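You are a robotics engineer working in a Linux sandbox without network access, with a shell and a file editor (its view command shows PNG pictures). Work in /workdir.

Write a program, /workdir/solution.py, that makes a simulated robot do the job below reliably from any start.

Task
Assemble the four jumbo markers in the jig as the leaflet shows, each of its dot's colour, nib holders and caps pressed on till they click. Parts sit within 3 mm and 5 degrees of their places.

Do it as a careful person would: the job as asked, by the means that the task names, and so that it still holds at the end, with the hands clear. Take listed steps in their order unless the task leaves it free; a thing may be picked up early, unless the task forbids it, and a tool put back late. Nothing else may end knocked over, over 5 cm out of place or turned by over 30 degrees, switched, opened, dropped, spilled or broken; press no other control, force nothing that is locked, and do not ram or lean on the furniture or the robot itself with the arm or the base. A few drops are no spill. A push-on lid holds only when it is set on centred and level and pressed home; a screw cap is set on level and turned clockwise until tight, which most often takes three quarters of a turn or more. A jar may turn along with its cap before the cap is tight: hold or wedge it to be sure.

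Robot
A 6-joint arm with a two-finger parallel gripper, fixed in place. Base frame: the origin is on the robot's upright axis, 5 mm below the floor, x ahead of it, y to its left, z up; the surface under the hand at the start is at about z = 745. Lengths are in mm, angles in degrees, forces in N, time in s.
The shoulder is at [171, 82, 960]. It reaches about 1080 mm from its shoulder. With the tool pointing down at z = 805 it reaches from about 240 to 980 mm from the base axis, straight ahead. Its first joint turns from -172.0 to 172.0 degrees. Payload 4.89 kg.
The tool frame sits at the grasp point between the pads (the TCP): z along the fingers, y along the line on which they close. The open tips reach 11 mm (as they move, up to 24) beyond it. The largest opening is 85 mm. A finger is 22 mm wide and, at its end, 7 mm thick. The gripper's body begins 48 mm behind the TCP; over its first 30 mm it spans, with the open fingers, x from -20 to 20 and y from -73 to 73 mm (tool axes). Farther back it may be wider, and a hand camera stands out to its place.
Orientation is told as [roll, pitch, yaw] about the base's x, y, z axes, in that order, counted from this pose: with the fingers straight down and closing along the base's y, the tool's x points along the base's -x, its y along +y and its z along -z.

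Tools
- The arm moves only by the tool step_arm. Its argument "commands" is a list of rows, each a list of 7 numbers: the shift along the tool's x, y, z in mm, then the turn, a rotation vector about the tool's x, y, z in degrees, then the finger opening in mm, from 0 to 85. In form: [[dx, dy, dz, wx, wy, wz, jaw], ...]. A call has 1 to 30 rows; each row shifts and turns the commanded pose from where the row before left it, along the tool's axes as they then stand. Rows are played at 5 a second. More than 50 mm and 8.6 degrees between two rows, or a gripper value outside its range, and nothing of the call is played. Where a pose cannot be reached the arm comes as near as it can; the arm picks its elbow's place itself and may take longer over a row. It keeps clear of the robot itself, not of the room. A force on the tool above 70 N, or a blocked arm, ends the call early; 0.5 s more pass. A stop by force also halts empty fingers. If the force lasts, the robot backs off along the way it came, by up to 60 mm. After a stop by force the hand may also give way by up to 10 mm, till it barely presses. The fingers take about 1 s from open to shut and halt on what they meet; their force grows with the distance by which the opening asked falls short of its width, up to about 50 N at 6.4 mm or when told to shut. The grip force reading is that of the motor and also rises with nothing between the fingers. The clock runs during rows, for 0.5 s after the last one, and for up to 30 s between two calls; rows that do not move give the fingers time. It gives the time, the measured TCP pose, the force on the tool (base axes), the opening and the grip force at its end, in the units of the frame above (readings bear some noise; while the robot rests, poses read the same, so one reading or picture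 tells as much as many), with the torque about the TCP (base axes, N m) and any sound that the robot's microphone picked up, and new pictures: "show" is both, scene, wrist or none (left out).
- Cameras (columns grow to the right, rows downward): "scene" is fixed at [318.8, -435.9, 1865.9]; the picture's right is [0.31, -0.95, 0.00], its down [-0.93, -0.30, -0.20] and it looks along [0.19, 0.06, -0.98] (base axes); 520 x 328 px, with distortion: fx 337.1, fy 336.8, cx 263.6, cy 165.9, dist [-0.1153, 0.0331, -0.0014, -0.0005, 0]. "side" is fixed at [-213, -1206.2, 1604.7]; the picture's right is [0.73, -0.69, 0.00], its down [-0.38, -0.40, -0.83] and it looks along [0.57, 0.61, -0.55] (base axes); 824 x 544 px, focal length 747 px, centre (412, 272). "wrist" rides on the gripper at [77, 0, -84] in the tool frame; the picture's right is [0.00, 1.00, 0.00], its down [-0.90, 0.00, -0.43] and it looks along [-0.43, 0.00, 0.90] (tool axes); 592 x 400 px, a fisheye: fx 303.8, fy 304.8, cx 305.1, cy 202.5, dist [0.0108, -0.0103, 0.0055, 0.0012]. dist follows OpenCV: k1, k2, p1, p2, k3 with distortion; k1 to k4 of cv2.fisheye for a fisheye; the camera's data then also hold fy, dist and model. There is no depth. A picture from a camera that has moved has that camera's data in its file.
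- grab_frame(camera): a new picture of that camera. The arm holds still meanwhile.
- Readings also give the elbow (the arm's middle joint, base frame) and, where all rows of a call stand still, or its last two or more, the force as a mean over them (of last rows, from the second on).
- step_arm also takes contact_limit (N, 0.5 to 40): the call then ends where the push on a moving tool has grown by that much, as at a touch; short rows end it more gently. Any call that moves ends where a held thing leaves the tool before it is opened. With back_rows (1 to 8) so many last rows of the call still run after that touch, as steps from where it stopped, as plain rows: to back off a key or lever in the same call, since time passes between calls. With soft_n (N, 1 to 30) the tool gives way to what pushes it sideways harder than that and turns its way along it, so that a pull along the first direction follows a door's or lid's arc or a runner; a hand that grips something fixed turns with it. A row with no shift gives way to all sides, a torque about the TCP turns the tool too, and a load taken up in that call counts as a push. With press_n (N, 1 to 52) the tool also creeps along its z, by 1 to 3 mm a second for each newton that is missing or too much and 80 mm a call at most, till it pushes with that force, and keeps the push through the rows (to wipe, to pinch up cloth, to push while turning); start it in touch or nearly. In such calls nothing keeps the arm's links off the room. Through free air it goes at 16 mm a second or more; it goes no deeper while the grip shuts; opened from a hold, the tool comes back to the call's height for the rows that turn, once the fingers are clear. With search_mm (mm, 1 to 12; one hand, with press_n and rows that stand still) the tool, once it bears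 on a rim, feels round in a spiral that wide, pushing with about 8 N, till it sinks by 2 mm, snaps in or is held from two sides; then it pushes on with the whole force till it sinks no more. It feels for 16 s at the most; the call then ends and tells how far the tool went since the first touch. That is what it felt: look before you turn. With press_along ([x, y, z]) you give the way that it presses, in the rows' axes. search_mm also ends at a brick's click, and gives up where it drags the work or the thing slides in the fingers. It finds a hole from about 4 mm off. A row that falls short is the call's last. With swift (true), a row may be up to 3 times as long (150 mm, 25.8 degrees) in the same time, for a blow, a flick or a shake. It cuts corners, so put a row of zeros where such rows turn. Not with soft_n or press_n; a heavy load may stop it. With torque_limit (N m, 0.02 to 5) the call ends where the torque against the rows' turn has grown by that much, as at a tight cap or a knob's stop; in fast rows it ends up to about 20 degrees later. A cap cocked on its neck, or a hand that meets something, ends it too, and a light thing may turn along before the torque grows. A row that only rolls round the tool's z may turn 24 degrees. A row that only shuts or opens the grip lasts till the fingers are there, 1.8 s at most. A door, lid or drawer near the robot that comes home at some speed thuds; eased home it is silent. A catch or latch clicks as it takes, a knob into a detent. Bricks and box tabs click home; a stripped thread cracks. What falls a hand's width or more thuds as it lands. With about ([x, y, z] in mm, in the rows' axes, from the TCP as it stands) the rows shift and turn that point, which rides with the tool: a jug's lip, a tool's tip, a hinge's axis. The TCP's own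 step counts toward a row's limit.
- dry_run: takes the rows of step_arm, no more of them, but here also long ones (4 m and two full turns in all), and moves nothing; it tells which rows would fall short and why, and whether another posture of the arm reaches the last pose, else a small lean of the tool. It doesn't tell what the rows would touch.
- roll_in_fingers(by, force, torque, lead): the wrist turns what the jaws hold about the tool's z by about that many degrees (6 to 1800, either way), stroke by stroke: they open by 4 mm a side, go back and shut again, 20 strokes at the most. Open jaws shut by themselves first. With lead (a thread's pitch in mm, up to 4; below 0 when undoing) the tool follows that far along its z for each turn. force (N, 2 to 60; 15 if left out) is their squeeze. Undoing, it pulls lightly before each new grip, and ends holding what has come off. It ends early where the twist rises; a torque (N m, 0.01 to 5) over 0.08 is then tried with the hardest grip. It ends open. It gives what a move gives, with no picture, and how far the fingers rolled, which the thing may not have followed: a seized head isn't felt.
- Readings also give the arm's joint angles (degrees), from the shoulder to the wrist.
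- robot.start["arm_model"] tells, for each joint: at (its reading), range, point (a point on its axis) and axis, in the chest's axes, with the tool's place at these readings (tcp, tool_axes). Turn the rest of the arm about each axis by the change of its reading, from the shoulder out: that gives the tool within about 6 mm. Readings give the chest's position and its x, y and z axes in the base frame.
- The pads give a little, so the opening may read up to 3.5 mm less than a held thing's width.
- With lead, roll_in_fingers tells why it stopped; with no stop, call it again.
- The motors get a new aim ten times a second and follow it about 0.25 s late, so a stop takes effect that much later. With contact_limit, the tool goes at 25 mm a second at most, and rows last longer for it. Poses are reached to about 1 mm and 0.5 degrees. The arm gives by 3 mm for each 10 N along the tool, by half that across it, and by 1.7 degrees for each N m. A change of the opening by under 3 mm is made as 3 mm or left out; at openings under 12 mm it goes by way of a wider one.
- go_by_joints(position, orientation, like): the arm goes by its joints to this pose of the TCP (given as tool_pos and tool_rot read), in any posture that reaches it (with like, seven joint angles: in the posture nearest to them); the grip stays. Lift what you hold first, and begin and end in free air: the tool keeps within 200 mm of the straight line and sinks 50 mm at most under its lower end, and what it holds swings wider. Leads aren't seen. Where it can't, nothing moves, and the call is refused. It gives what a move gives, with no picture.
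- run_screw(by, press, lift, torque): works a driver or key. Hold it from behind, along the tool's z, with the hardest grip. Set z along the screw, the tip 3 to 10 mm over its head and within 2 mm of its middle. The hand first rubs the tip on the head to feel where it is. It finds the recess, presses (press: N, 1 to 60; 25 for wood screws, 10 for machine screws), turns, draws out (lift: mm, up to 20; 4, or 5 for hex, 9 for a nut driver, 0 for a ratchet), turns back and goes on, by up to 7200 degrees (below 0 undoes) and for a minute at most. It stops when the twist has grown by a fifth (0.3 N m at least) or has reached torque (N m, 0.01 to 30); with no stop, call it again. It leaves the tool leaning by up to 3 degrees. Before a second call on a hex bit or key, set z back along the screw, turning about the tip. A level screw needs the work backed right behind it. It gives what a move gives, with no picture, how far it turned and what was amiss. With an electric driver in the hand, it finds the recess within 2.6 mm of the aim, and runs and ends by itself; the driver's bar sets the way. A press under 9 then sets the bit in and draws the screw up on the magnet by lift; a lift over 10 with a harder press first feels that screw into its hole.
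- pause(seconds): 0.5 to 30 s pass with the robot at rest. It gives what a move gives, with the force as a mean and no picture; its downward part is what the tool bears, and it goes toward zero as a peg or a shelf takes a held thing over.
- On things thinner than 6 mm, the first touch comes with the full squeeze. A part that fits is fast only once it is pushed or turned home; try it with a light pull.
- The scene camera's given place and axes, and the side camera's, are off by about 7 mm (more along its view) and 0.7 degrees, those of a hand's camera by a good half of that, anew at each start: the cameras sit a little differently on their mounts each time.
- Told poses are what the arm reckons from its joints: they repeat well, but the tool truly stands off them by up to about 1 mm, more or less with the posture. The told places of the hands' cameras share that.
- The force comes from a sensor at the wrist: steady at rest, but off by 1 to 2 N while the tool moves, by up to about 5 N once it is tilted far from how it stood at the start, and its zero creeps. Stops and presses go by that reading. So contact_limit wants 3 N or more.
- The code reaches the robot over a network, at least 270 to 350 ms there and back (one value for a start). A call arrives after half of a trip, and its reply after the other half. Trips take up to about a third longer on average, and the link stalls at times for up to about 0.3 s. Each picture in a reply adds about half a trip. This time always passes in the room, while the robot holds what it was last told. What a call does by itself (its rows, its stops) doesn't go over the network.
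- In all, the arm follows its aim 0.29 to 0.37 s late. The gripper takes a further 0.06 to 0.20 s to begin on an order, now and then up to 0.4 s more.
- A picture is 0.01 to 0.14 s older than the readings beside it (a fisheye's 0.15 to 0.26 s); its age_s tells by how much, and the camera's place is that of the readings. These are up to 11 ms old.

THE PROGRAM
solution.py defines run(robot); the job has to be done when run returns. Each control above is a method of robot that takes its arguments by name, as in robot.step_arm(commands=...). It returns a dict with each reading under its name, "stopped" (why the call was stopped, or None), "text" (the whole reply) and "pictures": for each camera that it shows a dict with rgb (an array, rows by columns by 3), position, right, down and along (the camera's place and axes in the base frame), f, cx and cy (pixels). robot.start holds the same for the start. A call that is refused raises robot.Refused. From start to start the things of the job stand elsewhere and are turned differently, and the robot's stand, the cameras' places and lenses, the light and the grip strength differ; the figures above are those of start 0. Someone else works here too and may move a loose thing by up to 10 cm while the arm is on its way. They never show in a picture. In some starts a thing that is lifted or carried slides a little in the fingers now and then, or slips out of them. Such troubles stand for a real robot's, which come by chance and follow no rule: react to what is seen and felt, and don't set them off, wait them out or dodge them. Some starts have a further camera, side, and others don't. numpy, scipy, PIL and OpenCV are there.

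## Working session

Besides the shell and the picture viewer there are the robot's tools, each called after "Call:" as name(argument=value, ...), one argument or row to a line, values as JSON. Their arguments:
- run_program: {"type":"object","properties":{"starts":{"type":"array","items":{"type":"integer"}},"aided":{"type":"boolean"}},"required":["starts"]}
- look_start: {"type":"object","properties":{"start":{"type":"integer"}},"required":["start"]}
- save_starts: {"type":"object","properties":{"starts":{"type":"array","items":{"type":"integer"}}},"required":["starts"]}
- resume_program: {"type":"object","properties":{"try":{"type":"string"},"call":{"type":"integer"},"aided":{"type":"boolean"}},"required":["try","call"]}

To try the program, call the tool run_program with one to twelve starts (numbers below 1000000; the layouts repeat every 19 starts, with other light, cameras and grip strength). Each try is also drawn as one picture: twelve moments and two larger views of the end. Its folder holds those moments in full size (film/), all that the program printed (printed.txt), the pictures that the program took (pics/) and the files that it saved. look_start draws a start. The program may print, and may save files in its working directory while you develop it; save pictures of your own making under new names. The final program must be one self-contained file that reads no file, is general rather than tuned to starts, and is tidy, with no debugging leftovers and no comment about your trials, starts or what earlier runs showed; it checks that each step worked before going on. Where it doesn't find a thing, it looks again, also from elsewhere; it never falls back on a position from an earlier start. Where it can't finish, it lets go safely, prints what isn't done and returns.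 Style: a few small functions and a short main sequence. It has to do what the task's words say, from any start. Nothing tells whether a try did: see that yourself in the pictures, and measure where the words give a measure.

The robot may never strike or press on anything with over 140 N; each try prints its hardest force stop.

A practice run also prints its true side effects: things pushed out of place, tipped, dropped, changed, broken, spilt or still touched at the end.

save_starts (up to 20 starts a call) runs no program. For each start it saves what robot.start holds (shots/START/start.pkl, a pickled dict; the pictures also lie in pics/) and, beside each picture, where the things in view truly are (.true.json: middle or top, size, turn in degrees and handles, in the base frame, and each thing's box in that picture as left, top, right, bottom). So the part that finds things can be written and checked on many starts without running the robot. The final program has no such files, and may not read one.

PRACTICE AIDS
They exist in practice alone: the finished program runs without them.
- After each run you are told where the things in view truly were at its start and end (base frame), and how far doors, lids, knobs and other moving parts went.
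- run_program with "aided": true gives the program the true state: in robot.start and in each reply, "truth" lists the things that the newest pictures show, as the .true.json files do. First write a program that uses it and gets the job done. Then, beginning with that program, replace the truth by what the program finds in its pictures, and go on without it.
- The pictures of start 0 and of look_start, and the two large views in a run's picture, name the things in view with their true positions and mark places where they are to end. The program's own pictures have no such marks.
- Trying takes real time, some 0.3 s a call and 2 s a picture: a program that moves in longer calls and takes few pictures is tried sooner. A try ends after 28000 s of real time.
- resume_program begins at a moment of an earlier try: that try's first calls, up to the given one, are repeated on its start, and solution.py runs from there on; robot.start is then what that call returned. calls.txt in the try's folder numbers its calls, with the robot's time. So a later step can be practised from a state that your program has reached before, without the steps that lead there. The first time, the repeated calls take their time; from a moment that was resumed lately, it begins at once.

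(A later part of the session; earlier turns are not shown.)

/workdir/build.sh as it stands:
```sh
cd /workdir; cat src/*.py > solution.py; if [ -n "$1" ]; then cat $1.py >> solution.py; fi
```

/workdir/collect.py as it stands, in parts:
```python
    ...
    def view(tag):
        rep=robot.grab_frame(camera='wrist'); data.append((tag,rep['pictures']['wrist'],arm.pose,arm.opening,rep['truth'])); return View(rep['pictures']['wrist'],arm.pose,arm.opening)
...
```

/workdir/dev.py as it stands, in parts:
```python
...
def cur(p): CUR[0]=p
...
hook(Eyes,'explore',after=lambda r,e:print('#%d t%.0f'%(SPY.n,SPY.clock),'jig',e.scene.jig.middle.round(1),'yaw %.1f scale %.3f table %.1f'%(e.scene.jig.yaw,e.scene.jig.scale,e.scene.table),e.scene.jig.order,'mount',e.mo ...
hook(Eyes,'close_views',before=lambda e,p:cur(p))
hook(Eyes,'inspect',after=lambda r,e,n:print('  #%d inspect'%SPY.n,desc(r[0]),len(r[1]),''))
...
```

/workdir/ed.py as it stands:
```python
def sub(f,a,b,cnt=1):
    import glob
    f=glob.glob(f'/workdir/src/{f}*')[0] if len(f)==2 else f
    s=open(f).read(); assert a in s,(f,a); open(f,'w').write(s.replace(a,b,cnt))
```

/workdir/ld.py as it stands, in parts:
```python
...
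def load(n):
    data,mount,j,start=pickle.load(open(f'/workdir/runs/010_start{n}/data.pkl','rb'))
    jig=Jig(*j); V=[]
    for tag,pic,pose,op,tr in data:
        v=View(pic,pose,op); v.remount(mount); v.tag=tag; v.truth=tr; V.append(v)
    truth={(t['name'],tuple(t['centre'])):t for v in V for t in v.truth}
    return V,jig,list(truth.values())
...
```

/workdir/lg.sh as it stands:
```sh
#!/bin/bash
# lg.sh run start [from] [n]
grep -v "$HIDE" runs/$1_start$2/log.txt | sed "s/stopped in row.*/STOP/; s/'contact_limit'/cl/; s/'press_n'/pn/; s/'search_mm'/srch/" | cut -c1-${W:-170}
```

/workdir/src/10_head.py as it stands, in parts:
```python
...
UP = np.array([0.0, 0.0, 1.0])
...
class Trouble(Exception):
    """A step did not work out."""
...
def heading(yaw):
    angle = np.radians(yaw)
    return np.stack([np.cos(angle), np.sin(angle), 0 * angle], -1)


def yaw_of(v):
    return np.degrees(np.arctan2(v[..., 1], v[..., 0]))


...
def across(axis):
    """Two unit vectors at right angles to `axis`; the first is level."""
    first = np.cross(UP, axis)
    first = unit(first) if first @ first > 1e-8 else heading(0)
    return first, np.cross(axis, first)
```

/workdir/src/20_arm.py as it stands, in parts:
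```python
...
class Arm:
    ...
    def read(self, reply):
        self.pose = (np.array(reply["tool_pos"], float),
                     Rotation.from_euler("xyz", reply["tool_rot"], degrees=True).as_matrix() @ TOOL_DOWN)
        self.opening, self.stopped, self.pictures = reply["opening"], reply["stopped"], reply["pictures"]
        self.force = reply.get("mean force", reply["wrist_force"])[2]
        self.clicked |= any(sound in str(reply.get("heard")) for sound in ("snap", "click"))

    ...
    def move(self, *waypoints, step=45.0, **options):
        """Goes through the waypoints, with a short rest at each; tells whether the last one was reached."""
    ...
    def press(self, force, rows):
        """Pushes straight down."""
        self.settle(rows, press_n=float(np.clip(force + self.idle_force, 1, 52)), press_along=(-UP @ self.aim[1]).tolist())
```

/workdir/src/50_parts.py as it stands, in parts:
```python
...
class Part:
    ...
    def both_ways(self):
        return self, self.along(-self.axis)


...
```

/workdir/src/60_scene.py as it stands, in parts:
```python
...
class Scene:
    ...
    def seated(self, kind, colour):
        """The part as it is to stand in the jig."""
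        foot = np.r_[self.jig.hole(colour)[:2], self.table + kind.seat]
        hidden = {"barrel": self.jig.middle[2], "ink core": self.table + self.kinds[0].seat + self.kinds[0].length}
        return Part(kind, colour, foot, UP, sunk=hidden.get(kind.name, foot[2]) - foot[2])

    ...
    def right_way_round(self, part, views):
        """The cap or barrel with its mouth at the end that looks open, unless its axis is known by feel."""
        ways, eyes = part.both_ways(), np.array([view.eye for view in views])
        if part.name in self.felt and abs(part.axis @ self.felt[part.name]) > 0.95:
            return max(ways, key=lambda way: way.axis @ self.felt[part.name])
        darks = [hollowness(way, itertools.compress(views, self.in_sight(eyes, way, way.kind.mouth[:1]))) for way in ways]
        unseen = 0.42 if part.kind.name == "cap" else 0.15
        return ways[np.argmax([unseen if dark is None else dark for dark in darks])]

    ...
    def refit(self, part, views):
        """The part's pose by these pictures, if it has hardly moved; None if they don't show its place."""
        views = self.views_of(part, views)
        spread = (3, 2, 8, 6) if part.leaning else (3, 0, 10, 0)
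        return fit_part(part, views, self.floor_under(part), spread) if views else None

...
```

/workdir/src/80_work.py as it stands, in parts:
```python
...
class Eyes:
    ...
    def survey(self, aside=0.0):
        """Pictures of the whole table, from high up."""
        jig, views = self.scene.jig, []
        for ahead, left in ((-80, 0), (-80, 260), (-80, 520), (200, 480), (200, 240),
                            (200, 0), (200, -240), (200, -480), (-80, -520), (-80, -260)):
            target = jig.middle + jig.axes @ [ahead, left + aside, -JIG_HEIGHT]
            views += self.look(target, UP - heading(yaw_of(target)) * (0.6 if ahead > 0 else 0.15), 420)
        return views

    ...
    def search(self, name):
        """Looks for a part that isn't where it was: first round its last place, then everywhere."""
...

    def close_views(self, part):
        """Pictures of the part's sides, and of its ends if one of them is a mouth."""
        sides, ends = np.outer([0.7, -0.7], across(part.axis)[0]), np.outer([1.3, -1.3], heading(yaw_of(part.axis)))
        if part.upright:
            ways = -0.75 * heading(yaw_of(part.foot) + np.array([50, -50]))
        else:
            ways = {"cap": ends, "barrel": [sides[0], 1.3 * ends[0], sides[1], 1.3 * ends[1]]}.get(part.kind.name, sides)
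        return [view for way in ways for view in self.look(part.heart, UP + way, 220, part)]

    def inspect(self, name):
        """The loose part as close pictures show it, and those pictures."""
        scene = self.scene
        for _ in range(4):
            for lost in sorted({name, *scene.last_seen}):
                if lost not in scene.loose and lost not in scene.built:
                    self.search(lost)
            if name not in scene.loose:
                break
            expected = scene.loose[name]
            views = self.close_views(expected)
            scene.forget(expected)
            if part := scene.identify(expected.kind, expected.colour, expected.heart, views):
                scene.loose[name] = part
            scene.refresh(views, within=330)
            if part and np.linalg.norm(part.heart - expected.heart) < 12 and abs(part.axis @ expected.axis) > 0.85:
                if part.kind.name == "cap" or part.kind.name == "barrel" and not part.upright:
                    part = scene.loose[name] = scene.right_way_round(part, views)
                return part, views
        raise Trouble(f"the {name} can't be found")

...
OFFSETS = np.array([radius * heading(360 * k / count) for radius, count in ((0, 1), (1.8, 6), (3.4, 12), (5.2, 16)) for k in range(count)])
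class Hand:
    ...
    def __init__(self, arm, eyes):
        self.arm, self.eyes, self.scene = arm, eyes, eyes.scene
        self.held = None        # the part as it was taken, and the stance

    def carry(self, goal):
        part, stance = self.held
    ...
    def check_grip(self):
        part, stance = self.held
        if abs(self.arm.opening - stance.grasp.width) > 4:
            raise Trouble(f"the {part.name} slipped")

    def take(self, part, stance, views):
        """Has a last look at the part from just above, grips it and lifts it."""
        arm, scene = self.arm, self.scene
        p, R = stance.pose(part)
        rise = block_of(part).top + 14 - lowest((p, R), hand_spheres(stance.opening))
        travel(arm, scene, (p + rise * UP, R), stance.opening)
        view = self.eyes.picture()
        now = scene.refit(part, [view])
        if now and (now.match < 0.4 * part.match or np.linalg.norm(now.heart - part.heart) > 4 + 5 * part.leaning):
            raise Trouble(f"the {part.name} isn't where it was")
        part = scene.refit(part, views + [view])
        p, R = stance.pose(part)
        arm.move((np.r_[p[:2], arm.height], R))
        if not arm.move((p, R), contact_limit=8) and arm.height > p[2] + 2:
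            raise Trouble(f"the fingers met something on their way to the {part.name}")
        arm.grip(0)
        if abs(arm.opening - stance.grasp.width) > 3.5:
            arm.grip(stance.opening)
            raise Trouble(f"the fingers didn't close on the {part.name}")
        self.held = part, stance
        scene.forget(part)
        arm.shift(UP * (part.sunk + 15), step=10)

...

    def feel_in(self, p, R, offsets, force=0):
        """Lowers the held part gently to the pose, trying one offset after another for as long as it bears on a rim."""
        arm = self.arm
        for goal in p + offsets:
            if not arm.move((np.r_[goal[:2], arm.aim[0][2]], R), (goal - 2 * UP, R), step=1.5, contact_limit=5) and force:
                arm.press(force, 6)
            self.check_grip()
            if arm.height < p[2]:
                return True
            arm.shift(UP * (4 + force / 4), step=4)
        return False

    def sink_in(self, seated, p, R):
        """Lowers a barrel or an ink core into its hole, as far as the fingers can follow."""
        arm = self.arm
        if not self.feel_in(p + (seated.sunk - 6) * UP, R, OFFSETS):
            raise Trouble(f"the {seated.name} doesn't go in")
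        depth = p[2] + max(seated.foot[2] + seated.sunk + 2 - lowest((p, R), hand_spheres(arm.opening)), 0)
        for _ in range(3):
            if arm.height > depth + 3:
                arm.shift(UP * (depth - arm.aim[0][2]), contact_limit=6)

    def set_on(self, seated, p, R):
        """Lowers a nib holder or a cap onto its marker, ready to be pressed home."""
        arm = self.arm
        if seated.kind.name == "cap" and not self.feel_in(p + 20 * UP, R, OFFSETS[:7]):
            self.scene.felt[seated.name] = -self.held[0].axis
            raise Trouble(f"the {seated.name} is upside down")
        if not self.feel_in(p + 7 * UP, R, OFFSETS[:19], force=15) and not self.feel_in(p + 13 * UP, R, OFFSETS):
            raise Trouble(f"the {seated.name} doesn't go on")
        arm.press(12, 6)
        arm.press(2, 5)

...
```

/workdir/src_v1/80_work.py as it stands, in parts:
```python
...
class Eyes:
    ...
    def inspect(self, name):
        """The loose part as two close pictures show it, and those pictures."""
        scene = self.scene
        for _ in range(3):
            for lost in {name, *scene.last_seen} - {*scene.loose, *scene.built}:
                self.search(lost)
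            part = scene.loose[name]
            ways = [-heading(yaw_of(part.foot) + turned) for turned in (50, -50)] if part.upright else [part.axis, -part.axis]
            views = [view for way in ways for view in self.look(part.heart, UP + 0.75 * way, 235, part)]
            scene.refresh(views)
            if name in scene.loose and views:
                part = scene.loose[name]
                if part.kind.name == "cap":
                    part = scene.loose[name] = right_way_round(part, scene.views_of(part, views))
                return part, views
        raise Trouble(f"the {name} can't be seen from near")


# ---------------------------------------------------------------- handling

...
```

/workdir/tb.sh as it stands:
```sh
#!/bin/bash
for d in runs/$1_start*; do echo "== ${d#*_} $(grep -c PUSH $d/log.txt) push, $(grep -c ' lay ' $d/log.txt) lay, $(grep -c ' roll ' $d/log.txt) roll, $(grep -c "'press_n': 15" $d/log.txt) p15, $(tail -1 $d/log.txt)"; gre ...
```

View /workdir/v/a.png

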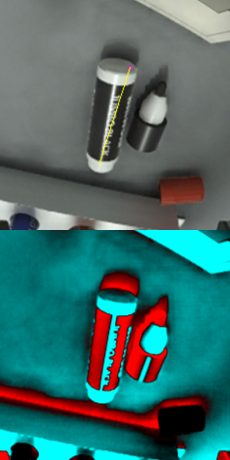

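```bash
cd /workdir && cat > p1.py <<'E'
from ed import sub
sub('80','''    def feel_in(self, p, R, offsets, force=0):''','''    def feel_in(self, p, R, offsets, force):''')
sub('80','''            if not arm.move((np.r_[goal[:2], arm.aim[0][2]], R), (goal - 2 * UP, R), step=1.5, contact_limit=5) and force:
                arm.press(force, 6)
            self.check_grip()
            if arm.height < p[2]:
''','''            free = arm.move((np.r_[goal[:2], arm.aim[0][2]], R), (goal - 3 * UP, R), step=1.5, contact_limit=5)
            if not free:
                arm.press(force, 6)
            self.check_grip()
            if free or arm.height < p[2]:
''')
sub('80','''(seated.sunk - 6) * UP, R, OFFSETS):''','''(seated.sunk - 5) * UP, R, OFFSETS, 9):''')
sub('80','''p + 20 * UP, R, OFFSETS[:7]):''','''p + 20 * UP, R, OFFSETS[:7], 4):''')
sub('80','''OFFSETS[:19], force=15) and not self.feel_in(p + 13 * UP, R, OFFSETS):''','''OFFSETS[:19], 15) and not self.feel_in(p + 13 * UP, R, OFFSETS, 9):''')
sub('80','''        if now and (now.match < 0.4 * part.match or np.linalg.norm(now.heart - part.heart) > 4 + 5 * part.leaning):
            raise Trouble(f"the {part.name} isn't where it was")
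        part = scene.refit(part, views + [view])
''','''        if now and now.match > 0.4 * part.match and np.linalg.norm(now.heart - part.heart) < 4:
            part = scene.refit(part, views + [view])
        elif now and np.linalg.norm(part.heart - self.doubted.get(part.name, 0)) > 4:
            self.doubted[part.name] = part.heart
            raise Trouble(f"the {part.name} may have been moved")
''')
sub('80','''        self.held = None        # the part as it was taken, and the stance
''','''        self.held = None        # the part as it was taken, and the stance
        self.doubted = {}       # places of parts that have had a second look there
''')
sub('80','''    def close_views(self, part):
        """Pictures of the part's sides, and of its ends if one of them is a mouth."""
        sides, ends = np.outer([0.7, -0.7], across(part.axis)[0]), np.outer([1.3, -1.3], heading(yaw_of(part.axis)))
        if part.upright:
            ways = -0.75 * heading(yaw_of(part.foot) + np.array([50, -50]))
        else:
            ways = {"cap": ends, "barrel": [sides[0], 1.3 * ends[0], sides[1], 1.3 * ends[1]]}.get(part.kind.name, sides)
''','''    def close_views(self, part, of_ends):
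        """Two pictures of the part, of its ends or of its sides."""
        if part.upright:
            ways = -0.75 * heading(yaw_of(part.foot) + np.array([50, -50]))
        elif of_ends:
            ways = (1 + part.kind.length / 120) * heading(yaw_of(part.axis) + np.array([0, 180]))
        else:
            ways = 0.7 * heading(yaw_of(part.axis) + np.array([90, -90]))
''')
sub('80','''views = self.close_views(expected)''','''views = self.close_views(expected, of_ends=expected.kind.name == "cap")''')
sub('80','''                if part.kind.name == "cap" or part.kind.name == "barrel" and not part.upright:
                    part = scene.loose[name] = scene.right_way_round(part, views)
                return part, views
''','''                if part.kind.name == "cap":
                    part = scene.right_way_round(part, views)
                elif part.kind.name == "barrel" and not part.upright:
                    part = scene.right_way_round(part, self.close_views(part, of_ends=True))
                scene.loose[name] = part
                return part, views
''')
sub('60','''else 0.15''','''else 0.1''')
sub('60','''        ways, eyes = part.both_ways(), np.array([view.eye for view in views])
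''','''        ways, eyes = part.both_ways(), np.array([view.eye for view in views])
        if not views:
            return part
''')
sub('dev.py','''before=lambda e,p:cur(p))''','''before=lambda e,p,**k:cur(p))''')
E
python3 p1.py; ./build.sh dev; grep -n "ink core" runs/030_start8/log.txt | grep "sees\|INHAND"; python3 - <<'E'
import pickle
K=pickle.load(open('/workdir/runs/030_start8/data.pkl','rb'))[0]
for k in K[-4:]: print([t['centre'] for t in k['truth'] if 'core' in t['name']])
E
```

```text
205:   INHAND blue ink core [-1.  -0.3  1.2] 0
209:   #415 sees blue ink core m0.96 off [-1.9 -0.8 -0. ] err [ 1.6 -0.4 -0.8] tilt 0 dyaw -118
217:   INHAND red ink core [-1.3  0.3  0.4] 0
221:   #434 sees red ink core m1.00 off [-1.1 -0.6 -0.7] err [ 0.5  0.4 -0.8] tilt 0 dyaw -125
229:   INHAND black ink core [-1.9  0.3  0.9] 0
233:   #453 sees black ink core m0.91 off [ 1.  -0.4 -1.5] err [ 1.6 -0.3 -0.8] tilt 0 dyaw -112
241:   INHAND green ink core [-0.6  0.1  0.1] 0
245:   #472 sees green ink core m0.99 off [-1.9 -0.9  0.3] err [ 0.4 -0.7 -0.8] tilt 0 dyaw -127
[[700.0, -165.0, 796.0], [694.0, -216.0, 796.0], [689.0, -268.0, 796.0], [684.0, -321.0, 796.0]]
[[700.0, -165.0, 796.0], [694.0, -216.0, 796.0], [689.0, -268.0, 796.0], [684.0, -321.0, 796.0]]
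[[700.0, -165.0, 796.0], [694.0, -216.0, 796.0], [689.0, -268.0, 796.0], [684.0, -321.0, 796.0]]
[[700.0, -165.0, 796.0], [694.0, -216.0, 796.0], [689.0, -268.0, 796.0], [684.0, -321.0, 796.0]]
```

Call:
run_program(
  starts=[13,40,41,42,43,44,45,46,47,48,49,56],
  aided=true,
)

```text
start 13: the program ran to its end; ended at 1157 s after 474 calls; force stops 0; side effects: none; picture: runs/031_start13/film.png
truly, at the start (base frame, mm): marker barrel middle [672.0, 219.0, 778.0], turned 116.0 degrees; ink core middle [346.0, 532.0, 786.0], turned -38.0 degrees; marker barrel middle [312.0, 671.0, 778.0], turned 151.0 degrees; ink core middle [431.0, 465.0, 786.0], turned -38.0 degrees; marker barrel middle [517.0, 216.0, 778.0], turned -22.0 degrees; ink core middle [303.0, 565.0, 786.0], turned -38.0 degrees; marker barrel middle [620.0, 457.0, 778.0], turned 105.0 degrees; ink core middle [388.0, 498.0, 786.0], turned -38.0 degrees; nib holder middle [891.0, 153.0, 747.0], turned 86.0 degrees; jumbo cap middle [601.0, 271.0, 746.0], turned 1.0 degrees; nib holder middle [794.0, 316.0, 747.0], turned 110.0 degrees; jumbo cap middle [715.0, 136.0, 746.0], turned 67.0 degrees; nib holder middle [854.0, -4.0, 747.0], turned -107.0 degrees; jumbo cap middle [825.0, 244.0, 746.0], turned 13.0 degrees; nib holder middle [596.0, 176.0, 747.0], turned -92.0 degrees; jumbo cap middle [698.0, 396.0, 746.0], turned 1.0 degrees
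truly, at the end (base frame, mm): marker barrel middle [560.0, 382.0, 783.0], turned 103.0 degrees; ink core middle [560.0, 382.0, 791.0], turned -74.0 degrees; marker barrel middle [603.0, 349.0, 783.0], turned 90.0 degrees; ink core middle [603.0, 348.0, 791.0], turned -60.0 degrees; marker barrel middle [645.0, 315.0, 783.0], turned -13.0 degrees; ink core middle [646.0, 315.0, 791.0], turned -66.0 degrees; marker barrel middle [688.0, 282.0, 783.0], turned 80.0 degrees; ink core middle [688.0, 282.0, 791.0], turned -67.0 degrees; nib holder middle [560.0, 382.0, 843.0], turned -153.0 degrees; jumbo cap middle [560.0, 382.0, 860.0], turned -164.0 degrees; nib holder middle [603.0, 349.0, 843.0], turned -130.0 degrees; jumbo cap middle [603.0, 349.0, 860.0], turned -140.0 degrees; nib holder middle [645.0, 315.0, 843.0], turned -129.0 degrees; jumbo cap middle [645.0, 315.0, 860.0], turned -143.0 degrees; nib holder middle [688.0, 282.0, 843.0], turned -130.0 degrees; jumbo cap middle [688.0, 282.0, 860.0], turned -140.0 degrees

start 40: the program ran to its end; ended at 1167 s after 485 calls; force stops 0; side effects: none; picture: runs/031_start40/film.png
truly, at the start (base frame, mm): marker barrel middle [724.0, 143.0, 784.0], turned -47.0 degrees; ink core middle [653.0, 380.0, 792.0], turned -95.0 degrees; marker barrel middle [590.0, 462.0, 784.0], turned 84.0 degrees; ink core middle [645.0, 272.0, 792.0], turned -95.0 degrees; marker barrel middle [478.0, 61.0, 784.0], turned 164.0 degrees; ink core middle [658.0, 434.0, 792.0], turned -95.0 degrees; marker barrel middle [802.0, 460.0, 784.0], turned 35.0 degrees; ink core middle [649.0, 326.0, 792.0], turned -95.0 degrees; nib holder middle [773.0, -325.0, 753.0], turned 151.0 degrees; jumbo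 cap middle [764.0, -451.0, 753.0], turned 26.0 degrees; nib holder middle [653.0, -218.0, 753.0], turned -35.0 degrees; jumbo cap middle [478.0, -177.0, 753.0], turned 178.0 degrees; nib holder middle [710.0, 68.0, 753.0], turned 170.0 degrees; jumbo cap middle [469.0, -312.0, 753.0], turned 149.0 degrees; nib holder middle [630.0, -127.0, 753.0], turned 25.0 degrees; jumbo cap middle [553.0, 31.0, 753.0], turned 149.0 degrees
truly, at the end (base frame, mm): marker barrel middle [647.0, 119.0, 790.0], turned -42.0 degrees; ink core middle [647.0, 120.0, 797.0], turned -118.0 degrees; marker barrel middle [643.0, 65.0, 790.0], turned 83.0 degrees; ink core middle [643.0, 66.0, 797.0], turned -102.0 degrees; marker barrel middle [638.0, 11.0, 790.0], turned -165.0 degrees; ink core middle [638.0, 12.0, 797.0], turned -130.0 degrees; marker barrel middle [634.0, -43.0, 790.0], turned 6.0 degrees; ink core middle [633.0, -44.0, 797.0], turned -132.0 degrees; nib holder middle [647.0, 119.0, 850.0], turned -156.0 degrees; jumbo cap middle [647.0, 119.0, 866.0], turned -179.0 degrees; nib holder middle [643.0, 65.0, 850.0], turned -169.0 degrees; jumbo cap middle [643.0, 65.0, 866.0], turned 180.0 degrees; nib holder middle [638.0, 11.0, 850.0], turned -167.0 degrees; jumbo cap middle [638.0, 11.0, 866.0], turned -180.0 degrees; nib holder middle [634.0, -43.0, 850.0], turned 170.0 degrees; jumbo cap middle [634.0, -43.0, 866.0], turned 179.0 degrees

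start 41: the program ran to its end; ended at 1266 s after 505 calls; force stops 0; side effects: none; picture: runs/031_start41/film.png
truly, at the start (base frame, mm): marker barrel middle [744.0, -14.0, 793.0], turned -161.0 degrees; ink core middle [611.0, 208.0, 801.0], turned -86.0 degrees; marker barrel middle [724.0, 54.0, 793.0], turned -22.0 degrees; ink core middle [619.0, 97.0, 801.0], turned -86.0 degrees; marker barrel middle [784.0, -188.0, 793.0], turned 161.0 degrees; ink core middle [607.0, 263.0, 801.0], turned -86.0 degrees; marker barrel middle [680.0, 351.0, 761.0], turned 138.0 degrees; ink core middle [615.0, 153.0, 801.0], turned -86.0 degrees; nib holder middle [453.0, -175.0, 761.0], turned -25.0 degrees; jumbo cap middle [703.0, -300.0, 760.0], turned -5.0 degrees; nib holder middle [764.0, -113.0, 761.0], turned -78.0 degrees; jumbo cap middle [730.0, -191.0, 760.0], turned -156.0 degrees; nib holder middle [582.0, -170.0, 761.0], turned -34.0 degrees; jumbo cap middle [593.0, -430.0, 760.0], turned 130.0 degrees; nib holder middle [486.0, -521.0, 761.0], turned 18.0 degrees; jumbo cap middle [591.0, -364.0, 760.0], turned -42.0 degrees
truly, at the end (base frame, mm): marker barrel middle [646.0, -50.0, 799.0], turned -163.0 degrees; ink core middle [647.0, -49.0, 806.0], turned -105.0 degrees; marker barrel middle [650.0, -105.0, 799.0], turned -61.0 degrees; ink core middle [651.0, -105.0, 806.0], turned -112.0 degrees; marker barrel middle [654.0, -160.0, 799.0], turned 160.0 degrees; ink core middle [654.0, -160.0, 806.0], turned -122.0 degrees; marker barrel middle [659.0, -215.0, 799.0], turned 97.0 degrees; ink core middle [659.0, -215.0, 806.0], turned -122.0 degrees; nib holder middle [646.0, -50.0, 860.0], turned 180.0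 degrees; jumbo cap middle [646.0, -50.0, 877.0], turned -179.0 degrees; nib holder middle [650.0, -105.0, 860.0], turned -177.0 degrees; jumbo cap middle [650.0, -105.0, 877.0], turned 161.0 degrees; nib holder middle [654.0, -160.0, 860.0], turned -169.0 degrees; jumbo cap middle [654.0, -160.0, 877.0], turned 115.0 degrees; nib holder middle [659.0, -215.0, 860.0], turned 170.0 degrees; jumbo cap middle [659.0, -215.0, 877.0], turned -180.0 degrees

start 42: the program ran to its end; ended at 1241 s after 510 calls; force stops 0; side effects: none; picture: runs/031_start42/film.png
truly, at the start (base frame, mm): marker barrel middle [747.0, -43.0, 776.0], turned 126.0 degrees; ink core middle [578.0, 10.0, 784.0], turned -94.0 degrees; marker barrel middle [518.0, -145.0, 776.0], turned -19.0 degrees; ink core middle [571.0, -94.0, 784.0], turned -94.0 degrees; marker barrel middle [614.0, 151.0, 746.0], turned -1.0 degrees; ink core middle [581.0, 62.0, 784.0], turned -94.0 degrees; marker barrel middle [486.0, -366.0, 776.0], turned -48.0 degrees; ink core middle [574.0, -42.0, 784.0], turned -94.0 degrees; nib holder middle [591.0, -527.0, 746.0], turned 93.0 degrees; jumbo cap middle [415.0, -390.0, 745.0], turned 143.0 degrees; nib holder middle [701.0, -363.0, 746.0], turned -122.0 degrees; jumbo cap middle [654.0, -427.0, 745.0], turned 41.0 degrees; nib holder middle [642.0, -499.0, 746.0], turned 82.0 degrees; jumbo cap middle [511.0, -629.0, 745.0], turned 86.0 degrees; nib holder middle [631.0, -325.0, 746.0], turned -175.0 degrees; jumbo cap middle [508.0, -530.0, 745.0], turned 68.0 degrees
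truly, at the end (base frame, mm): marker barrel middle [574.0, -253.0, 781.0], turned 113.0 degrees; ink core middle [574.0, -252.0, 788.0], turned -107.0 degrees; marker barrel middle [570.0, -305.0, 781.0], turned -47.0 degrees; ink core middle [570.0, -305.0, 788.0], turned -105.0 degrees; marker barrel middle [567.0, -357.0, 781.0], turned -27.0 degrees; ink core middle [567.0, -358.0, 788.0], turned -133.0 degrees; marker barrel middle [563.0, -409.0, 781.0], turned -50.0 degrees; ink core middle [563.0, -409.0, 788.0], turned -139.0 degrees; nib holder middle [574.0, -253.0, 839.0], turned 144.0 degrees; jumbo cap middle [574.0, -253.0, 855.0], turned 143.0 degrees; nib holder middle [570.0, -305.0, 839.0], turned 160.0 degrees; jumbo cap middle [570.0, -305.0, 855.0], turned 158.0 degrees; nib holder middle [567.0, -357.0, 839.0], turned 168.0 degrees; jumbo cap middle [567.0, -357.0, 855.0], turned 158.0 degrees; nib holder middle [563.0, -409.0, 839.0], turned 168.0 degrees; jumbo cap middle [563.0, -409.0, 855.0], turned 170.0 degrees

start 43: the program ran to its end; ended at 1108 s after 441 calls; force stops 0; side effects: none; picture: runs/031_start43/film.png
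truly, at the start (base frame, mm): marker barrel middle [647.0, -360.0, 780.0], turned -41.0 degrees; ink core middle [595.0, 19.0, 788.0], turned -95.0 degrees; marker barrel middle [524.0, -242.0, 780.0], turned 88.0 degrees; ink core middle [586.0, -87.0, 788.0], turned -95.0 degrees; marker barrel middle [651.0, -252.0, 780.0], turned -122.0 degrees; ink core middle [599.0, 72.0, 788.0], turned -95.0 degrees; marker barrel middle [768.0, 56.0, 780.0], turned 75.0 degrees; ink core middle [590.0, -34.0, 788.0], turned -95.0 degrees; nib holder middle [449.0, -303.0, 749.0], turned 154.0 degrees; jumbo cap middle [545.0, -598.0, 749.0], turned 35.0 degrees; nib holder middle [609.0, -489.0, 749.0], turned 10.0 degrees; jumbo cap middle [519.0, -527.0, 749.0], turned 111.0 degrees; nib holder middle [515.0, -684.0, 749.0], turned 70.0 degrees; jumbo cap middle [364.0, -386.0, 749.0], turned 84.0 degrees; nib holder middle [649.0, -426.0, 749.0], turned 1.0 degrees; jumbo cap middle [619.0, -592.0, 749.0], turned -108.0 degrees
truly, at the end (base frame, mm): marker barrel middle [587.0, -243.0, 785.0], turned -33.0 degrees; ink core middle [587.0, -244.0, 792.0], turned -117.0 degrees; marker barrel middle [583.0, -296.0, 785.0], turned 56.0 degrees; ink core middle [582.0, -296.0, 792.0], turned -111.0 degrees; marker barrel middle [579.0, -349.0, 785.0], turned -133.0 degrees; ink core middle [578.0, -349.0, 792.0], turned -133.0 degrees; marker barrel middle [574.0, -402.0, 785.0], turned 24.0 degrees; ink core middle [575.0, -401.0, 792.0], turned -132.0 degrees; nib holder middle [587.0, -243.0, 844.0], turned 63.0 degrees; jumbo cap middle [587.0, -243.0, 860.0], turned 160.0 degrees; nib holder middle [583.0, -296.0, 844.0], turned 159.0 degrees; jumbo cap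 middle [583.0, -296.0, 860.0], turned 172.0 degrees; nib holder middle [579.0, -349.0, 844.0], turned 160.0 degrees; jumbo cap middle [579.0, -349.0, 860.0], turned 160.0 degrees; nib holder middle [574.0, -402.0, 844.0], turned 159.0 degrees; jumbo cap middle [574.0, -402.0, 860.0], turned 160.0 degrees

start 44: the program ran to its end; ended at 1223 s after 482 calls; force stops 0; side effects: none; picture: runs/031_start44/film.png
truly, at the start (base frame, mm): marker barrel middle [932.0, 41.0, 784.0], turned -145.0 degrees; ink core middle [958.0, -8.0, 793.0], turned -133.0 degrees; marker barrel middle [799.0, -146.0, 784.0], turned -92.0 degrees; ink core middle [881.0, -90.0, 793.0], turned -133.0 degrees; marker barrel middle [987.0, -179.0, 784.0], turned 166.0 degrees; ink core middle [996.0, 33.0, 793.0], turned -133.0 degrees; marker barrel middle [756.0, -174.0, 784.0], turned -127.0 degrees; ink core middle [920.0, -49.0, 793.0], turned -133.0 degrees; nib holder middle [503.0, -367.0, 752.0], turned 164.0 degrees; jumbo cap middle [700.0, -399.0, 752.0], turned 35.0 degrees; nib holder middle [628.0, -660.0, 752.0], turned 126.0 degrees; jumbo cap middle [511.0, -461.0, 752.0], turned 171.0 degrees; nib holder middle [418.0, -419.0, 752.0], turned 38.0 degrees; jumbo cap middle [590.0, -298.0, 752.0], turned 14.0 degrees; nib holder middle [376.0, -593.0, 752.0], turned 17.0 degrees; jumbo cap middle [488.0, -715.0, 752.0], turned 173.0 degrees
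truly, at the end (base frame, mm): marker barrel middle [793.0, -208.0, 790.0], turned -133.0 degrees; ink core middle [793.0, -207.0, 798.0], turned -132.0 degrees; marker barrel middle [755.0, -250.0, 790.0], turned -101.0 degrees; ink core middle [754.0, -249.0, 798.0], turned -154.0 degrees; marker barrel middle [716.0, -291.0, 790.0], turned -164.0 degrees; ink core middle [716.0, -291.0, 798.0], turned -136.0 degrees; marker barrel middle [678.0, -331.0, 790.0], turned -149.0 degrees; ink core middle [678.0, -331.0, 798.0], turned -154.0 degrees; nib holder middle [793.0, -208.0, 852.0], turned 3.0 degrees; jumbo cap middle [793.0, -208.0, 869.0], turned 138.0 degrees; nib holder middle [755.0, -250.0, 852.0], turned 145.0 degrees; jumbo cap middle [755.0, -250.0, 869.0], turned 149.0 degrees; nib holder middle [717.0, -291.0, 852.0], turned 139.0 degrees; jumbo cap middle [717.0, -291.0, 869.0], turned 163.0 degrees; nib holder middle [678.0, -331.0, 852.0], turned 147.0 degrees; jumbo cap middle [678.0, -331.0, 869.0], turned 151.0 degrees

start 45: the program ran to its end; ended at 1358 s after 538 calls; force stops 0; side effects: none; picture: runs/031_start45/film.png
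truly, at the start (base frame, mm): marker barrel middle [746.0, -85.0, 784.0], turned -127.0 degrees; ink core middle [645.0, 156.0, 792.0], turned -92.0 degrees; marker barrel middle [884.0, 133.0, 784.0], turned 65.0 degrees; ink core middle [642.0, 48.0, 792.0], turned -92.0 degrees; marker barrel middle [516.0, -60.0, 784.0], turned 86.0 degrees; ink core middle [647.0, 211.0, 792.0], turned -92.0 degrees; marker barrel middle [766.0, 242.0, 784.0], turned 117.0 degrees; ink core middle [643.0, 102.0, 792.0], turned -92.0 degrees; nib holder middle [684.0, -458.0, 753.0], turned 18.0 degrees; jumbo cap middle [572.0, -292.0, 753.0], turned -115.0 degrees; nib holder middle [691.0, -146.0, 753.0], turned 110.0 degrees; jumbo cap middle [739.0, -384.0, 753.0], turned -120.0 degrees; nib holder middle [783.0, -277.0, 753.0], turned -170.0 degrees; jumbo cap middle [555.0, -492.0, 753.0], turned -120.0 degrees; nib holder middle [728.0, -594.0, 753.0], turned 61.0 degrees; jumbo cap middle [720.0, -242.0, 753.0], turned -13.0 degrees
truly, at the end (base frame, mm): marker barrel middle [651.0, -105.0, 790.0], turned -167.0 degrees; ink core middle [651.0, -104.0, 797.0], turned -110.0 degrees; marker barrel middle [649.0, -159.0, 790.0], turned 34.0 degrees; ink core middle [649.0, -158.0, 797.0], turned -110.0 degrees; marker barrel middle [648.0, -213.0, 790.0], turned 47.0 degrees; ink core middle [648.0, -213.0, 797.0], turned -138.0 degrees; marker barrel middle [646.0, -267.0, 790.0], turned 76.0 degrees; ink core middle [645.0, -268.0, 797.0], turned -116.0 degrees; nib holder middle [651.0, -105.0, 850.0], turned 170.0 degrees; jumbo cap middle [651.0, -105.0, 866.0], turned 170.0 degrees; nib holder middle [649.0, -159.0, 850.0], turned -116.0 degrees; jumbo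 cap middle [649.0, -159.0, 866.0], turned 170.0 degrees; nib holder middle [648.0, -213.0, 850.0], turned 161.0 degrees; jumbo cap middle [648.0, -213.0, 866.0], turned 140.0 degrees; nib holder middle [646.0, -267.0, 850.0], turned 160.0 degrees; jumbo cap middle [646.0, -267.0, 866.0], turned 172.0 degrees

start 46: the program ran to its end; ended at 1093 s after 444 calls; force stops 0; side effects: none; picture: runs/031_start46/film.png
truly, at the start (base frame, mm): marker barrel middle [647.0, -157.0, 784.0], turned -160.0 degrees; ink core middle [711.0, 99.0, 792.0], turned -95.0 degrees; marker barrel middle [520.0, -35.0, 784.0], turned -53.0 degrees; ink core middle [701.0, -6.0, 792.0], turned -95.0 degrees; marker barrel middle [695.0, 256.0, 784.0], turned 39.0 degrees; ink core middle [716.0, 151.0, 792.0], turned -95.0 degrees; marker barrel middle [772.0, -179.0, 784.0], turned 103.0 degrees; ink core middle [706.0, 47.0, 792.0], turned -95.0 degrees; nib holder middle [468.0, -592.0, 754.0], turned 45.0 degrees; jumbo cap middle [602.0, -696.0, 753.0], turned -133.0 degrees; nib holder middle [696.0, -565.0, 754.0], turned 154.0 degrees; jumbo cap middle [669.0, -512.0, 753.0], turned 5.0 degrees; nib holder middle [803.0, -299.0, 754.0], turned 173.0 degrees; jumbo cap middle [536.0, -349.0, 753.0], turned 29.0 degrees; nib holder middle [580.0, -186.0, 754.0], turned -80.0 degrees; jumbo cap middle [547.0, -619.0, 753.0], turned -131.0 degrees
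truly, at the end (base frame, mm): marker barrel middle [699.0, -164.0, 789.0], turned 159.0 degrees; ink core middle [699.0, -164.0, 796.0], turned -114.0 degrees; marker barrel middle [694.0, -216.0, 789.0], turned -102.0 degrees; ink core middle [694.0, -216.0, 796.0], turned -115.0 degrees; marker barrel middle [689.0, -268.0, 789.0], turned -2.0 degrees; ink core middle [690.0, -268.0, 796.0], turned -124.0 degrees; marker barrel middle [684.0, -321.0, 789.0], turned 62.0 degrees; ink core middle [684.0, -321.0, 796.0], turned -122.0 degrees; nib holder middle [699.0, -164.0, 847.0], turned 170.0 degrees; jumbo cap middle [699.0, -164.0, 863.0], turned 159.0 degrees; nib holder middle [694.0, -216.0, 847.0], turned 169.0 degrees; jumbo cap middle [694.0, -216.0, 863.0], turned 160.0 degrees; nib holder middle [689.0, -268.0, 847.0], turned 160.0 degrees; jumbo cap middle [689.0, -269.0, 863.0], turned 160.0 degrees; nib holder middle [684.0, -321.0, 847.0], turned 160.0 degrees; jumbo cap middle [684.0, -321.0, 863.0], turned 160.0 degrees

start 47: the program ran to its end; ended at 1226 s after 476 calls; force stops 0; side effects: none; picture: runs/031_start47/film.png
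truly, at the start (base frame, mm): marker barrel middle [582.0, -210.0, 792.0], turned 156.0 degrees; ink core middle [579.0, -323.0, 801.0], turned -129.0 degrees; marker barrel middle [480.0, -379.0, 792.0], turned 179.0 degrees; ink core middle [511.0, -407.0, 801.0], turned -129.0 degrees; marker barrel middle [732.0, -428.0, 792.0], turned 170.0 degrees; ink core middle [613.0, -281.0, 801.0], turned -129.0 degrees; marker barrel middle [468.0, -609.0, 792.0], turned -174.0 degrees; ink core middle [545.0, -365.0, 801.0], turned -129.0 degrees; nib holder middle [215.0, -769.0, 762.0], turned -169.0 degrees; jumbo cap middle [279.0, -630.0, 761.0], turned 68.0 degrees; nib holder middle [316.0, -567.0, 762.0], turned -161.0 degrees; jumbo cap middle [203.0, -987.0, 761.0], turned 9.0 degrees; nib holder middle [278.0, -479.0, 762.0], turned 140.0 degrees; jumbo cap middle [339.0, -750.0, 761.0], turned -33.0 degrees; nib holder middle [258.0, -910.0, 762.0], turned 33.0 degrees; jumbo cap middle [142.0, -704.0, 761.0], turned -46.0 degrees
truly, at the end (base frame, mm): marker barrel middle [426.0, -536.0, 798.0], turned -176.0 degrees; ink core middle [426.0, -536.0, 805.0], turned -158.0 degrees; marker barrel middle [392.0, -577.0, 798.0], turned 165.0 degrees; ink core middle [392.0, -578.0, 805.0], turned -148.0 degrees; marker barrel middle [359.0, -620.0, 798.0], turned 136.0 degrees; ink core middle [359.0, -619.0, 805.0], turned -154.0 degrees; marker barrel middle [325.0, -661.0, 798.0], turned 156.0 degrees; ink core middle [325.0, -661.0, 805.0], turned -163.0 degrees; nib holder middle [426.0, -535.0, 858.0], turned 132.0 degrees; jumbo cap middle [426.0, -535.0, 874.0], turned 85.0 degrees; nib holder middle [392.0, -577.0, 858.0], turned 49.0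 degrees; jumbo cap middle [392.0, -577.0, 874.0], turned 172.0 degrees; nib holder middle [359.0, -620.0, 858.0], turned 131.0 degrees; jumbo cap middle [359.0, -620.0, 874.0], turned 141.0 degrees; nib holder middle [325.0, -661.0, 858.0], turned 130.0 degrees; jumbo cap middle [325.0, -661.0, 874.0], turned 132.0 degrees

start 48: the program ran to its end; ended at 1108 s after 450 calls; force stops 0; side effects: none; picture: runs/031_start48/film.png
truly, at the start (base frame, mm): marker barrel middle [458.0, -99.0, 784.0], turned 73.0 degrees; ink core middle [648.0, 196.0, 791.0], turned -87.0 degrees; marker barrel middle [466.0, 261.0, 784.0], turned -133.0 degrees; ink core middle [653.0, 92.0, 791.0], turned -87.0 degrees; marker barrel middle [571.0, -50.0, 784.0], turned -113.0 degrees; ink core middle [645.0, 248.0, 791.0], turned -87.0 degrees; marker barrel middle [757.0, 287.0, 784.0], turned -45.0 degrees; ink core middle [650.0, 144.0, 791.0], turned -87.0 degrees; nib holder middle [499.0, -387.0, 754.0], turned -43.0 degrees; jumbo cap middle [800.0, -275.0, 753.0], turned 114.0 degrees; nib holder middle [717.0, -144.0, 754.0], turned -100.0 degrees; jumbo cap middle [672.0, -302.0, 753.0], turned -112.0 degrees; nib holder middle [641.0, -414.0, 754.0], turned 97.0 degrees; jumbo cap middle [720.0, -362.0, 753.0], turned 79.0 degrees; nib holder middle [681.0, -482.0, 754.0], turned -101.0 degrees; jumbo cap middle [583.0, -191.0, 753.0], turned 127.0 degrees
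truly, at the end (base frame, mm): marker barrel middle [673.0, -66.0, 789.0], turned 43.0 degrees; ink core middle [674.0, -66.0, 796.0], turned -111.0 degrees; marker barrel middle [676.0, -118.0, 789.0], turned -174.0 degrees; ink core middle [676.0, -119.0, 796.0], turned -118.0 degrees; marker barrel middle [678.0, -170.0, 789.0], turned -146.0 degrees; ink core middle [678.0, -171.0, 796.0], turned -115.0 degrees; marker barrel middle [680.0, -222.0, 789.0], turned -87.0 degrees; ink core middle [680.0, -223.0, 796.0], turned -118.0 degrees; nib holder middle [673.0, -66.0, 847.0], turned 170.0 degrees; jumbo cap middle [673.0, -66.0, 863.0], turned 170.0 degrees; nib holder middle [676.0, -118.0, 847.0], turned 119.0 degrees; jumbo cap middle [676.0, -118.0, 863.0], turned 169.0 degrees; nib holder middle [678.0, -170.0, 847.0], turned 168.0 degrees; jumbo cap middle [678.0, -170.0, 863.0], turned 169.0 degrees; nib holder middle [680.0, -222.0, 847.0], turned 170.0 degrees; jumbo cap middle [680.0, -222.0, 863.0], turned 170.0 degrees

start 49: the program ran to its end; ended at 1223 s after 503 calls; force stops 0; side effects: none; picture: runs/031_start49/film.png
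truly, at the start (base frame, mm): marker barrel middle [762.0, -363.0, 776.0], turned -22.0 degrees; ink core middle [848.0, -93.0, 785.0], turned -134.0 degrees; marker barrel middle [1023.0, -244.0, 776.0], turned -103.0 degrees; ink core middle [771.0, -174.0, 785.0], turned -134.0 degrees; marker barrel middle [789.0, 14.0, 776.0], turned 130.0 degrees; ink core middle [887.0, -53.0, 785.0], turned -134.0 degrees; marker barrel middle [708.0, -23.0, 776.0], turned 48.0 degrees; ink core middle [810.0, -134.0, 785.0], turned -134.0 degrees; nib holder middle [690.0, -467.0, 744.0], turned -49.0 degrees; jumbo cap middle [336.0, -638.0, 744.0], turned 41.0 degrees; nib holder middle [499.0, -561.0, 744.0], turned -86.0 degrees; jumbo cap middle [354.0, -521.0, 744.0], turned -33.0 degrees; nib holder middle [377.0, -449.0, 744.0], turned -155.0 degrees; jumbo cap middle [584.0, -467.0, 744.0], turned -22.0 degrees; nib holder middle [505.0, -731.0, 744.0], turned -117.0 degrees; jumbo cap middle [373.0, -763.0, 744.0], turned -28.0 degrees
truly, at the end (base frame, mm): marker barrel middle [681.0, -292.0, 782.0], turned -12.0 degrees; ink core middle [681.0, -292.0, 790.0], turned -150.0 degrees; marker barrel middle [643.0, -333.0, 782.0], turned -63.0 degrees; ink core middle [643.0, -332.0, 790.0], turned -162.0 degrees; marker barrel middle [604.0, -373.0, 782.0], turned 104.0 degrees; ink core middle [604.0, -373.0, 790.0], turned -153.0 degrees; marker barrel middle [565.0, -414.0, 782.0], turned 47.0 degrees; ink core middle [565.0, -414.0, 790.0], turned -171.0 degrees; nib holder middle [681.0, -292.0, 844.0], turned 149.0 degrees; jumbo cap middle [681.0, -292.0, 861.0], turned 149.0 degrees; nib holder middle [643.0, -333.0, 844.0], turned 141.0 degrees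; jumbo cap middle [643.0, -333.0, 861.0], turned 150.0 degrees; nib holder middle [604.0, -373.0, 844.0], turned 152.0 degrees; jumbo cap middle [604.0, -373.0, 861.0], turned 129.0 degrees; nib holder middle [565.0, -414.0, 844.0], turned -168.0 degrees; jumbo cap middle [565.0, -414.0, 861.0], turned 153.0 degrees

start 56: the program ran to its end; ended at 1494 s after 605 calls; force stops 0; side effects: none; picture: runs/031_start56/film.png
truly, at the start (base frame, mm): marker barrel middle [687.0, 121.0, 787.0], turned 52.0 degrees; ink core middle [566.0, 153.0, 795.0], turned -92.0 degrees; marker barrel middle [560.0, 309.0, 787.0], turned -107.0 degrees; ink core middle [562.0, 44.0, 795.0], turned -92.0 degrees; marker barrel middle [422.0, -178.0, 787.0], turned -26.0 degrees; ink core middle [568.0, 207.0, 795.0], turned -92.0 degrees; marker barrel middle [492.0, -194.0, 787.0], turned 125.0 degrees; ink core middle [564.0, 99.0, 795.0], turned -92.0 degrees; nib holder middle [443.0, -546.0, 756.0], turned -132.0 degrees; jumbo cap middle [525.0, -462.0, 755.0], turned 169.0 degrees; nib holder middle [491.0, -402.0, 756.0], turned -110.0 degrees; jumbo cap middle [452.0, -334.0, 755.0], turned -97.0 degrees; nib holder middle [349.0, -547.0, 756.0], turned -32.0 degrees; jumbo cap middle [708.0, -517.0, 755.0], turned 44.0 degrees; nib holder middle [601.0, -515.0, 756.0], turned -51.0 degrees; jumbo cap middle [627.0, -86.0, 755.0], turned 65.0 degrees
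truly, at the end (base frame, mm): marker barrel middle [572.0, -109.0, 792.0], turned 35.0 degrees; ink core middle [572.0, -109.0, 800.0], turned -118.0 degrees; marker barrel middle [570.0, -163.0, 792.0], turned 175.0 degrees; ink core middle [570.0, -162.0, 800.0], turned -112.0 degrees; marker barrel middle [568.0, -217.0, 792.0], turned -61.0 degrees; ink core middle [568.0, -218.0, 800.0], turned -134.0 degrees; marker barrel middle [566.0, -271.0, 792.0], turned 114.0 degrees; ink core middle [566.0, -271.0, 800.0], turned -129.0 degrees; nib holder middle [572.0, -109.0, 852.0], turned 161.0 degrees; jumbo cap middle [572.0, -109.0, 869.0], turned 150.0 degrees; nib holder middle [570.0, -163.0, 852.0], turned 159.0 degrees; jumbo cap middle [570.0, -163.0, 869.0], turned 158.0 degrees; nib holder middle [568.0, -217.0, 852.0], turned 158.0 degrees; jumbo cap middle [568.0, -217.0, 869.0], turned -45.0 degrees; nib holder middle [566.0, -271.0, 852.0], turned 160.0 degrees; jumbo cap middle [566.0, -271.0, 869.0], turned 161.0 degrees
```

```bash
cd /workdir; ./tb.sh 031
```

```text
== start13 8 push, 2 lay, 0 roll, 2 p15, END calls 474 pics 109 clock 1156.6 real 821 cpu 74
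the black barrel may have been moved;
== start40 8 push, 2 lay, 0 roll, 2 p15, END calls 485 pics 109 clock 1166.8 real 843 cpu 69

== start41 8 push, 3 lay, 0 roll, 0 p15, END calls 505 pics 116 clock 1266.2 real 887 cpu 73

== start42 5 push, 1 lay, 0 roll, 0 p15, END calls 510 pics 105 clock 1241.3 real 889 cpu 63

== start43 8 push, 0 lay, 0 roll, 0 p15, END calls 441 pics 103 clock 1107.5 real 796 cpu 64
the black nib holder may have been moved;#289 SEARCH black nib holder;
== start44 4 push, 1 lay, 0 roll, 0 p15, END calls 482 pics 121 clock 1223.0 real 880 cpu 84
the black nib holder may have been moved;#351 SEARCH black nib holder;
== start45 6 push, 2 lay, 1 roll, 0 p15, END calls 538 pics 119 clock 1357.8 real 941 cpu 73
the red cap may have been moved;#494 SEARCH red cap;
== start46 8 push, 0 lay, 0 roll, 0 p15, END calls 444 pics 102 clock 1093.1 real 763 cpu 63
the black barrel may have been moved;
== start47 6 push, 1 lay, 1 roll, 1 p15, END calls 476 pics 116 clock 1225.9 real 856 cpu 70
a move was cut short (stopped in row 15: the held thing left the tool; the commanded pose ;#93 SEARCH black barrel;
== start48 8 push, 0 lay, 1 roll, 0 p15, END calls 450 pics 103 clock 1107.4 real 787 cpu 67

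== start49 6 push, 0 lay, 0 roll, 0 p15, END calls 503 pics 109 clock 1223.3 real 868 cpu 62
the green nib holder may have been moved;#363 SEARCH green nib holder;
== start56 8 push, 2 lay, 0 roll, 2 p15, END calls 605 pics 114 clock 1493.9 real 1009 cpu 70
the blue barrel doesn't go in;the red cap may have been moved;#547 SEARCH red cap;
```

```bash
cd /workdir && cp -r src src_v2_031; cat > s3.py <<'E'
import re,sys,glob,numpy as np
for d in sorted(glob.glob(f'runs/{sys.argv[1]}_start*')):
    L=open(d+'/log.txt').read().split('\n'); o=[]; on=False; odd=[]
    for l in L:
        if 'INHAND' in l:
            m=re.search(r'\[(.*)\] (\d+)',l)
            if m and (np.linalg.norm(np.array(m[1].split(),float))>2.8 or 3<int(m[2])<177): odd.append(l.strip()[7:])
        if ' insert ' in l: o.append([l.split()[3][0],0]); on=True
        elif 'PUSH' in l or 'FIT' in l or 'RECOVER' in l: on=False
        elif on and "'contact_limit': 5" in l: o[-1][1]+=1
    print(d[9:],' '.join(f'{k}{n}' for k,n in o if n>1+(k=='c')),odd)
E
python3 s3.py 031; HIDE=xxx W=130 ./lg.sh 031 56 | awk '/FIT blue barrel/{f=1} f{print} /RECOVER/{if(f)exit}' | head -24
```

```text
start13 n2 n2 n2 []
start40 b5 n2 []
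start41 n5 []
start42 b4 b4 i3 n19 ['red barrel [ 2.1 -0.2  2.5] 0', 'black nib holder [ 0.1 -0.2 -3.3] 5', 'black cap [ 0.5 -0.2  1.3] 7']
start43 n2 n2 n2 []
start44 n8 n2 []
start45 n2 n20 []
start46 b4 []
start47 b4 n2 ['red cap [ 0.3 -0.3  0. ] 4']
start48 i2 i4 []
start49 b5 i2 n20 []
start56 b35 b5 n2 []
#64 t159 FIT blue barrel
  #68 inspect blue barrel m0.53 at [560.4 309.2 786.4] ax [ 0. -0.  1.] err [-0.4 -0.2  0.6] tilt 0 dyaw -39 2 
  #68 take blue barrel slant 0 w 25.0 open 39.0 cost 0
   hover 1 m0.67 moved 0.0 err [-0.4 -0.2  0.6] tilt 0 dyaw -27
   hover 3 m0.58 moved 0.1 err [-0.4 -0.2  0.6] tilt 0 dyaw -37
    #72 t182 2 {cl: 8} pos [561.1, 308.7, 806.3] F [0.5, 0.4, 0.3] op 38.8   
   held 24.5
   INHAND blue barrel [0.8 0.  0.1] 0
  #77 insert blue barrel [ 569.7 -162.3  812.3]
    #78 t197 16 {cl: 5} pos [571.2, -162.9, 843.7] F [0.3, 0.3, 0.9] op 24.5 STOP
    #79 t199 6 {pn: 9.25} pos [570.9, -163.1, 843.4] F [-1.4, 1.1, 7.8] op 24.5   
    #81 t203 11 {cl: 5} pos [572.1, -161.5, 845.1] F [0.6, 0.3, 0.1] op 24.5 STOP
    #82 t205 6 {pn: 9.25} pos [572.1, -161.6, 845.1] F [-1.2, 1.1, 7.1] op 24.5   
    #84 t209 13 {cl: 5} pos [570.5, -161.7, 843.8] F [0.6, 0.0, 0.0] op 24.5 STOP
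    #85 t211 6 {pn: 9.25} pos [570.6, -162.2, 843.4] F [-2.1, -2.4, 8.5] op 24.5   
    #87 t215 12 {cl: 5} pos [569.2, -159.7, 845.2] F [0.7, -0.1, -0.6] op 24.5 STOP
    #88 t217 6 {pn: 9.25} pos [569.2, -159.5, 845.2] F [0.8, -1.1, 8.9] op 24.5   
    #90 t221 14 {cl: 5} pos [567.3, -162.5, 845.2] F [1.0, 0.1, -0.2] op 24.5 STOP
    #91 t224 6 {pn: 9.25} pos [568.4, -162.7, 843.5] F [1.9, -0.3, 5.8] op 24.5   
    #93 t227 11 {cl: 5} pos [567.5, -162.7, 845.2] F [0.6, 1.1, -0.2] op 24.5 STOP
    #94 t229 6 {pn: 9.25} pos [567.8, -162.8, 845.1] F [-0.6, 1.5, 7.0] op 24.5   
    #96 t233 13 {cl: 5} pos [570.2, -164.1, 843.2] F [0.4, 0.6, -0.6] op 24.5 STOP
    #97 t236 6 {pn: 9.25} pos [570.2, -163.9, 843.1] F [-1.6, 1.9, 8.9] op 24.5   
    #99 t239 13 {cl: 5} pos [573.5, -162.6, 845.1] F [0.9, 0.3, -0.3] op 24.5 STOP
```

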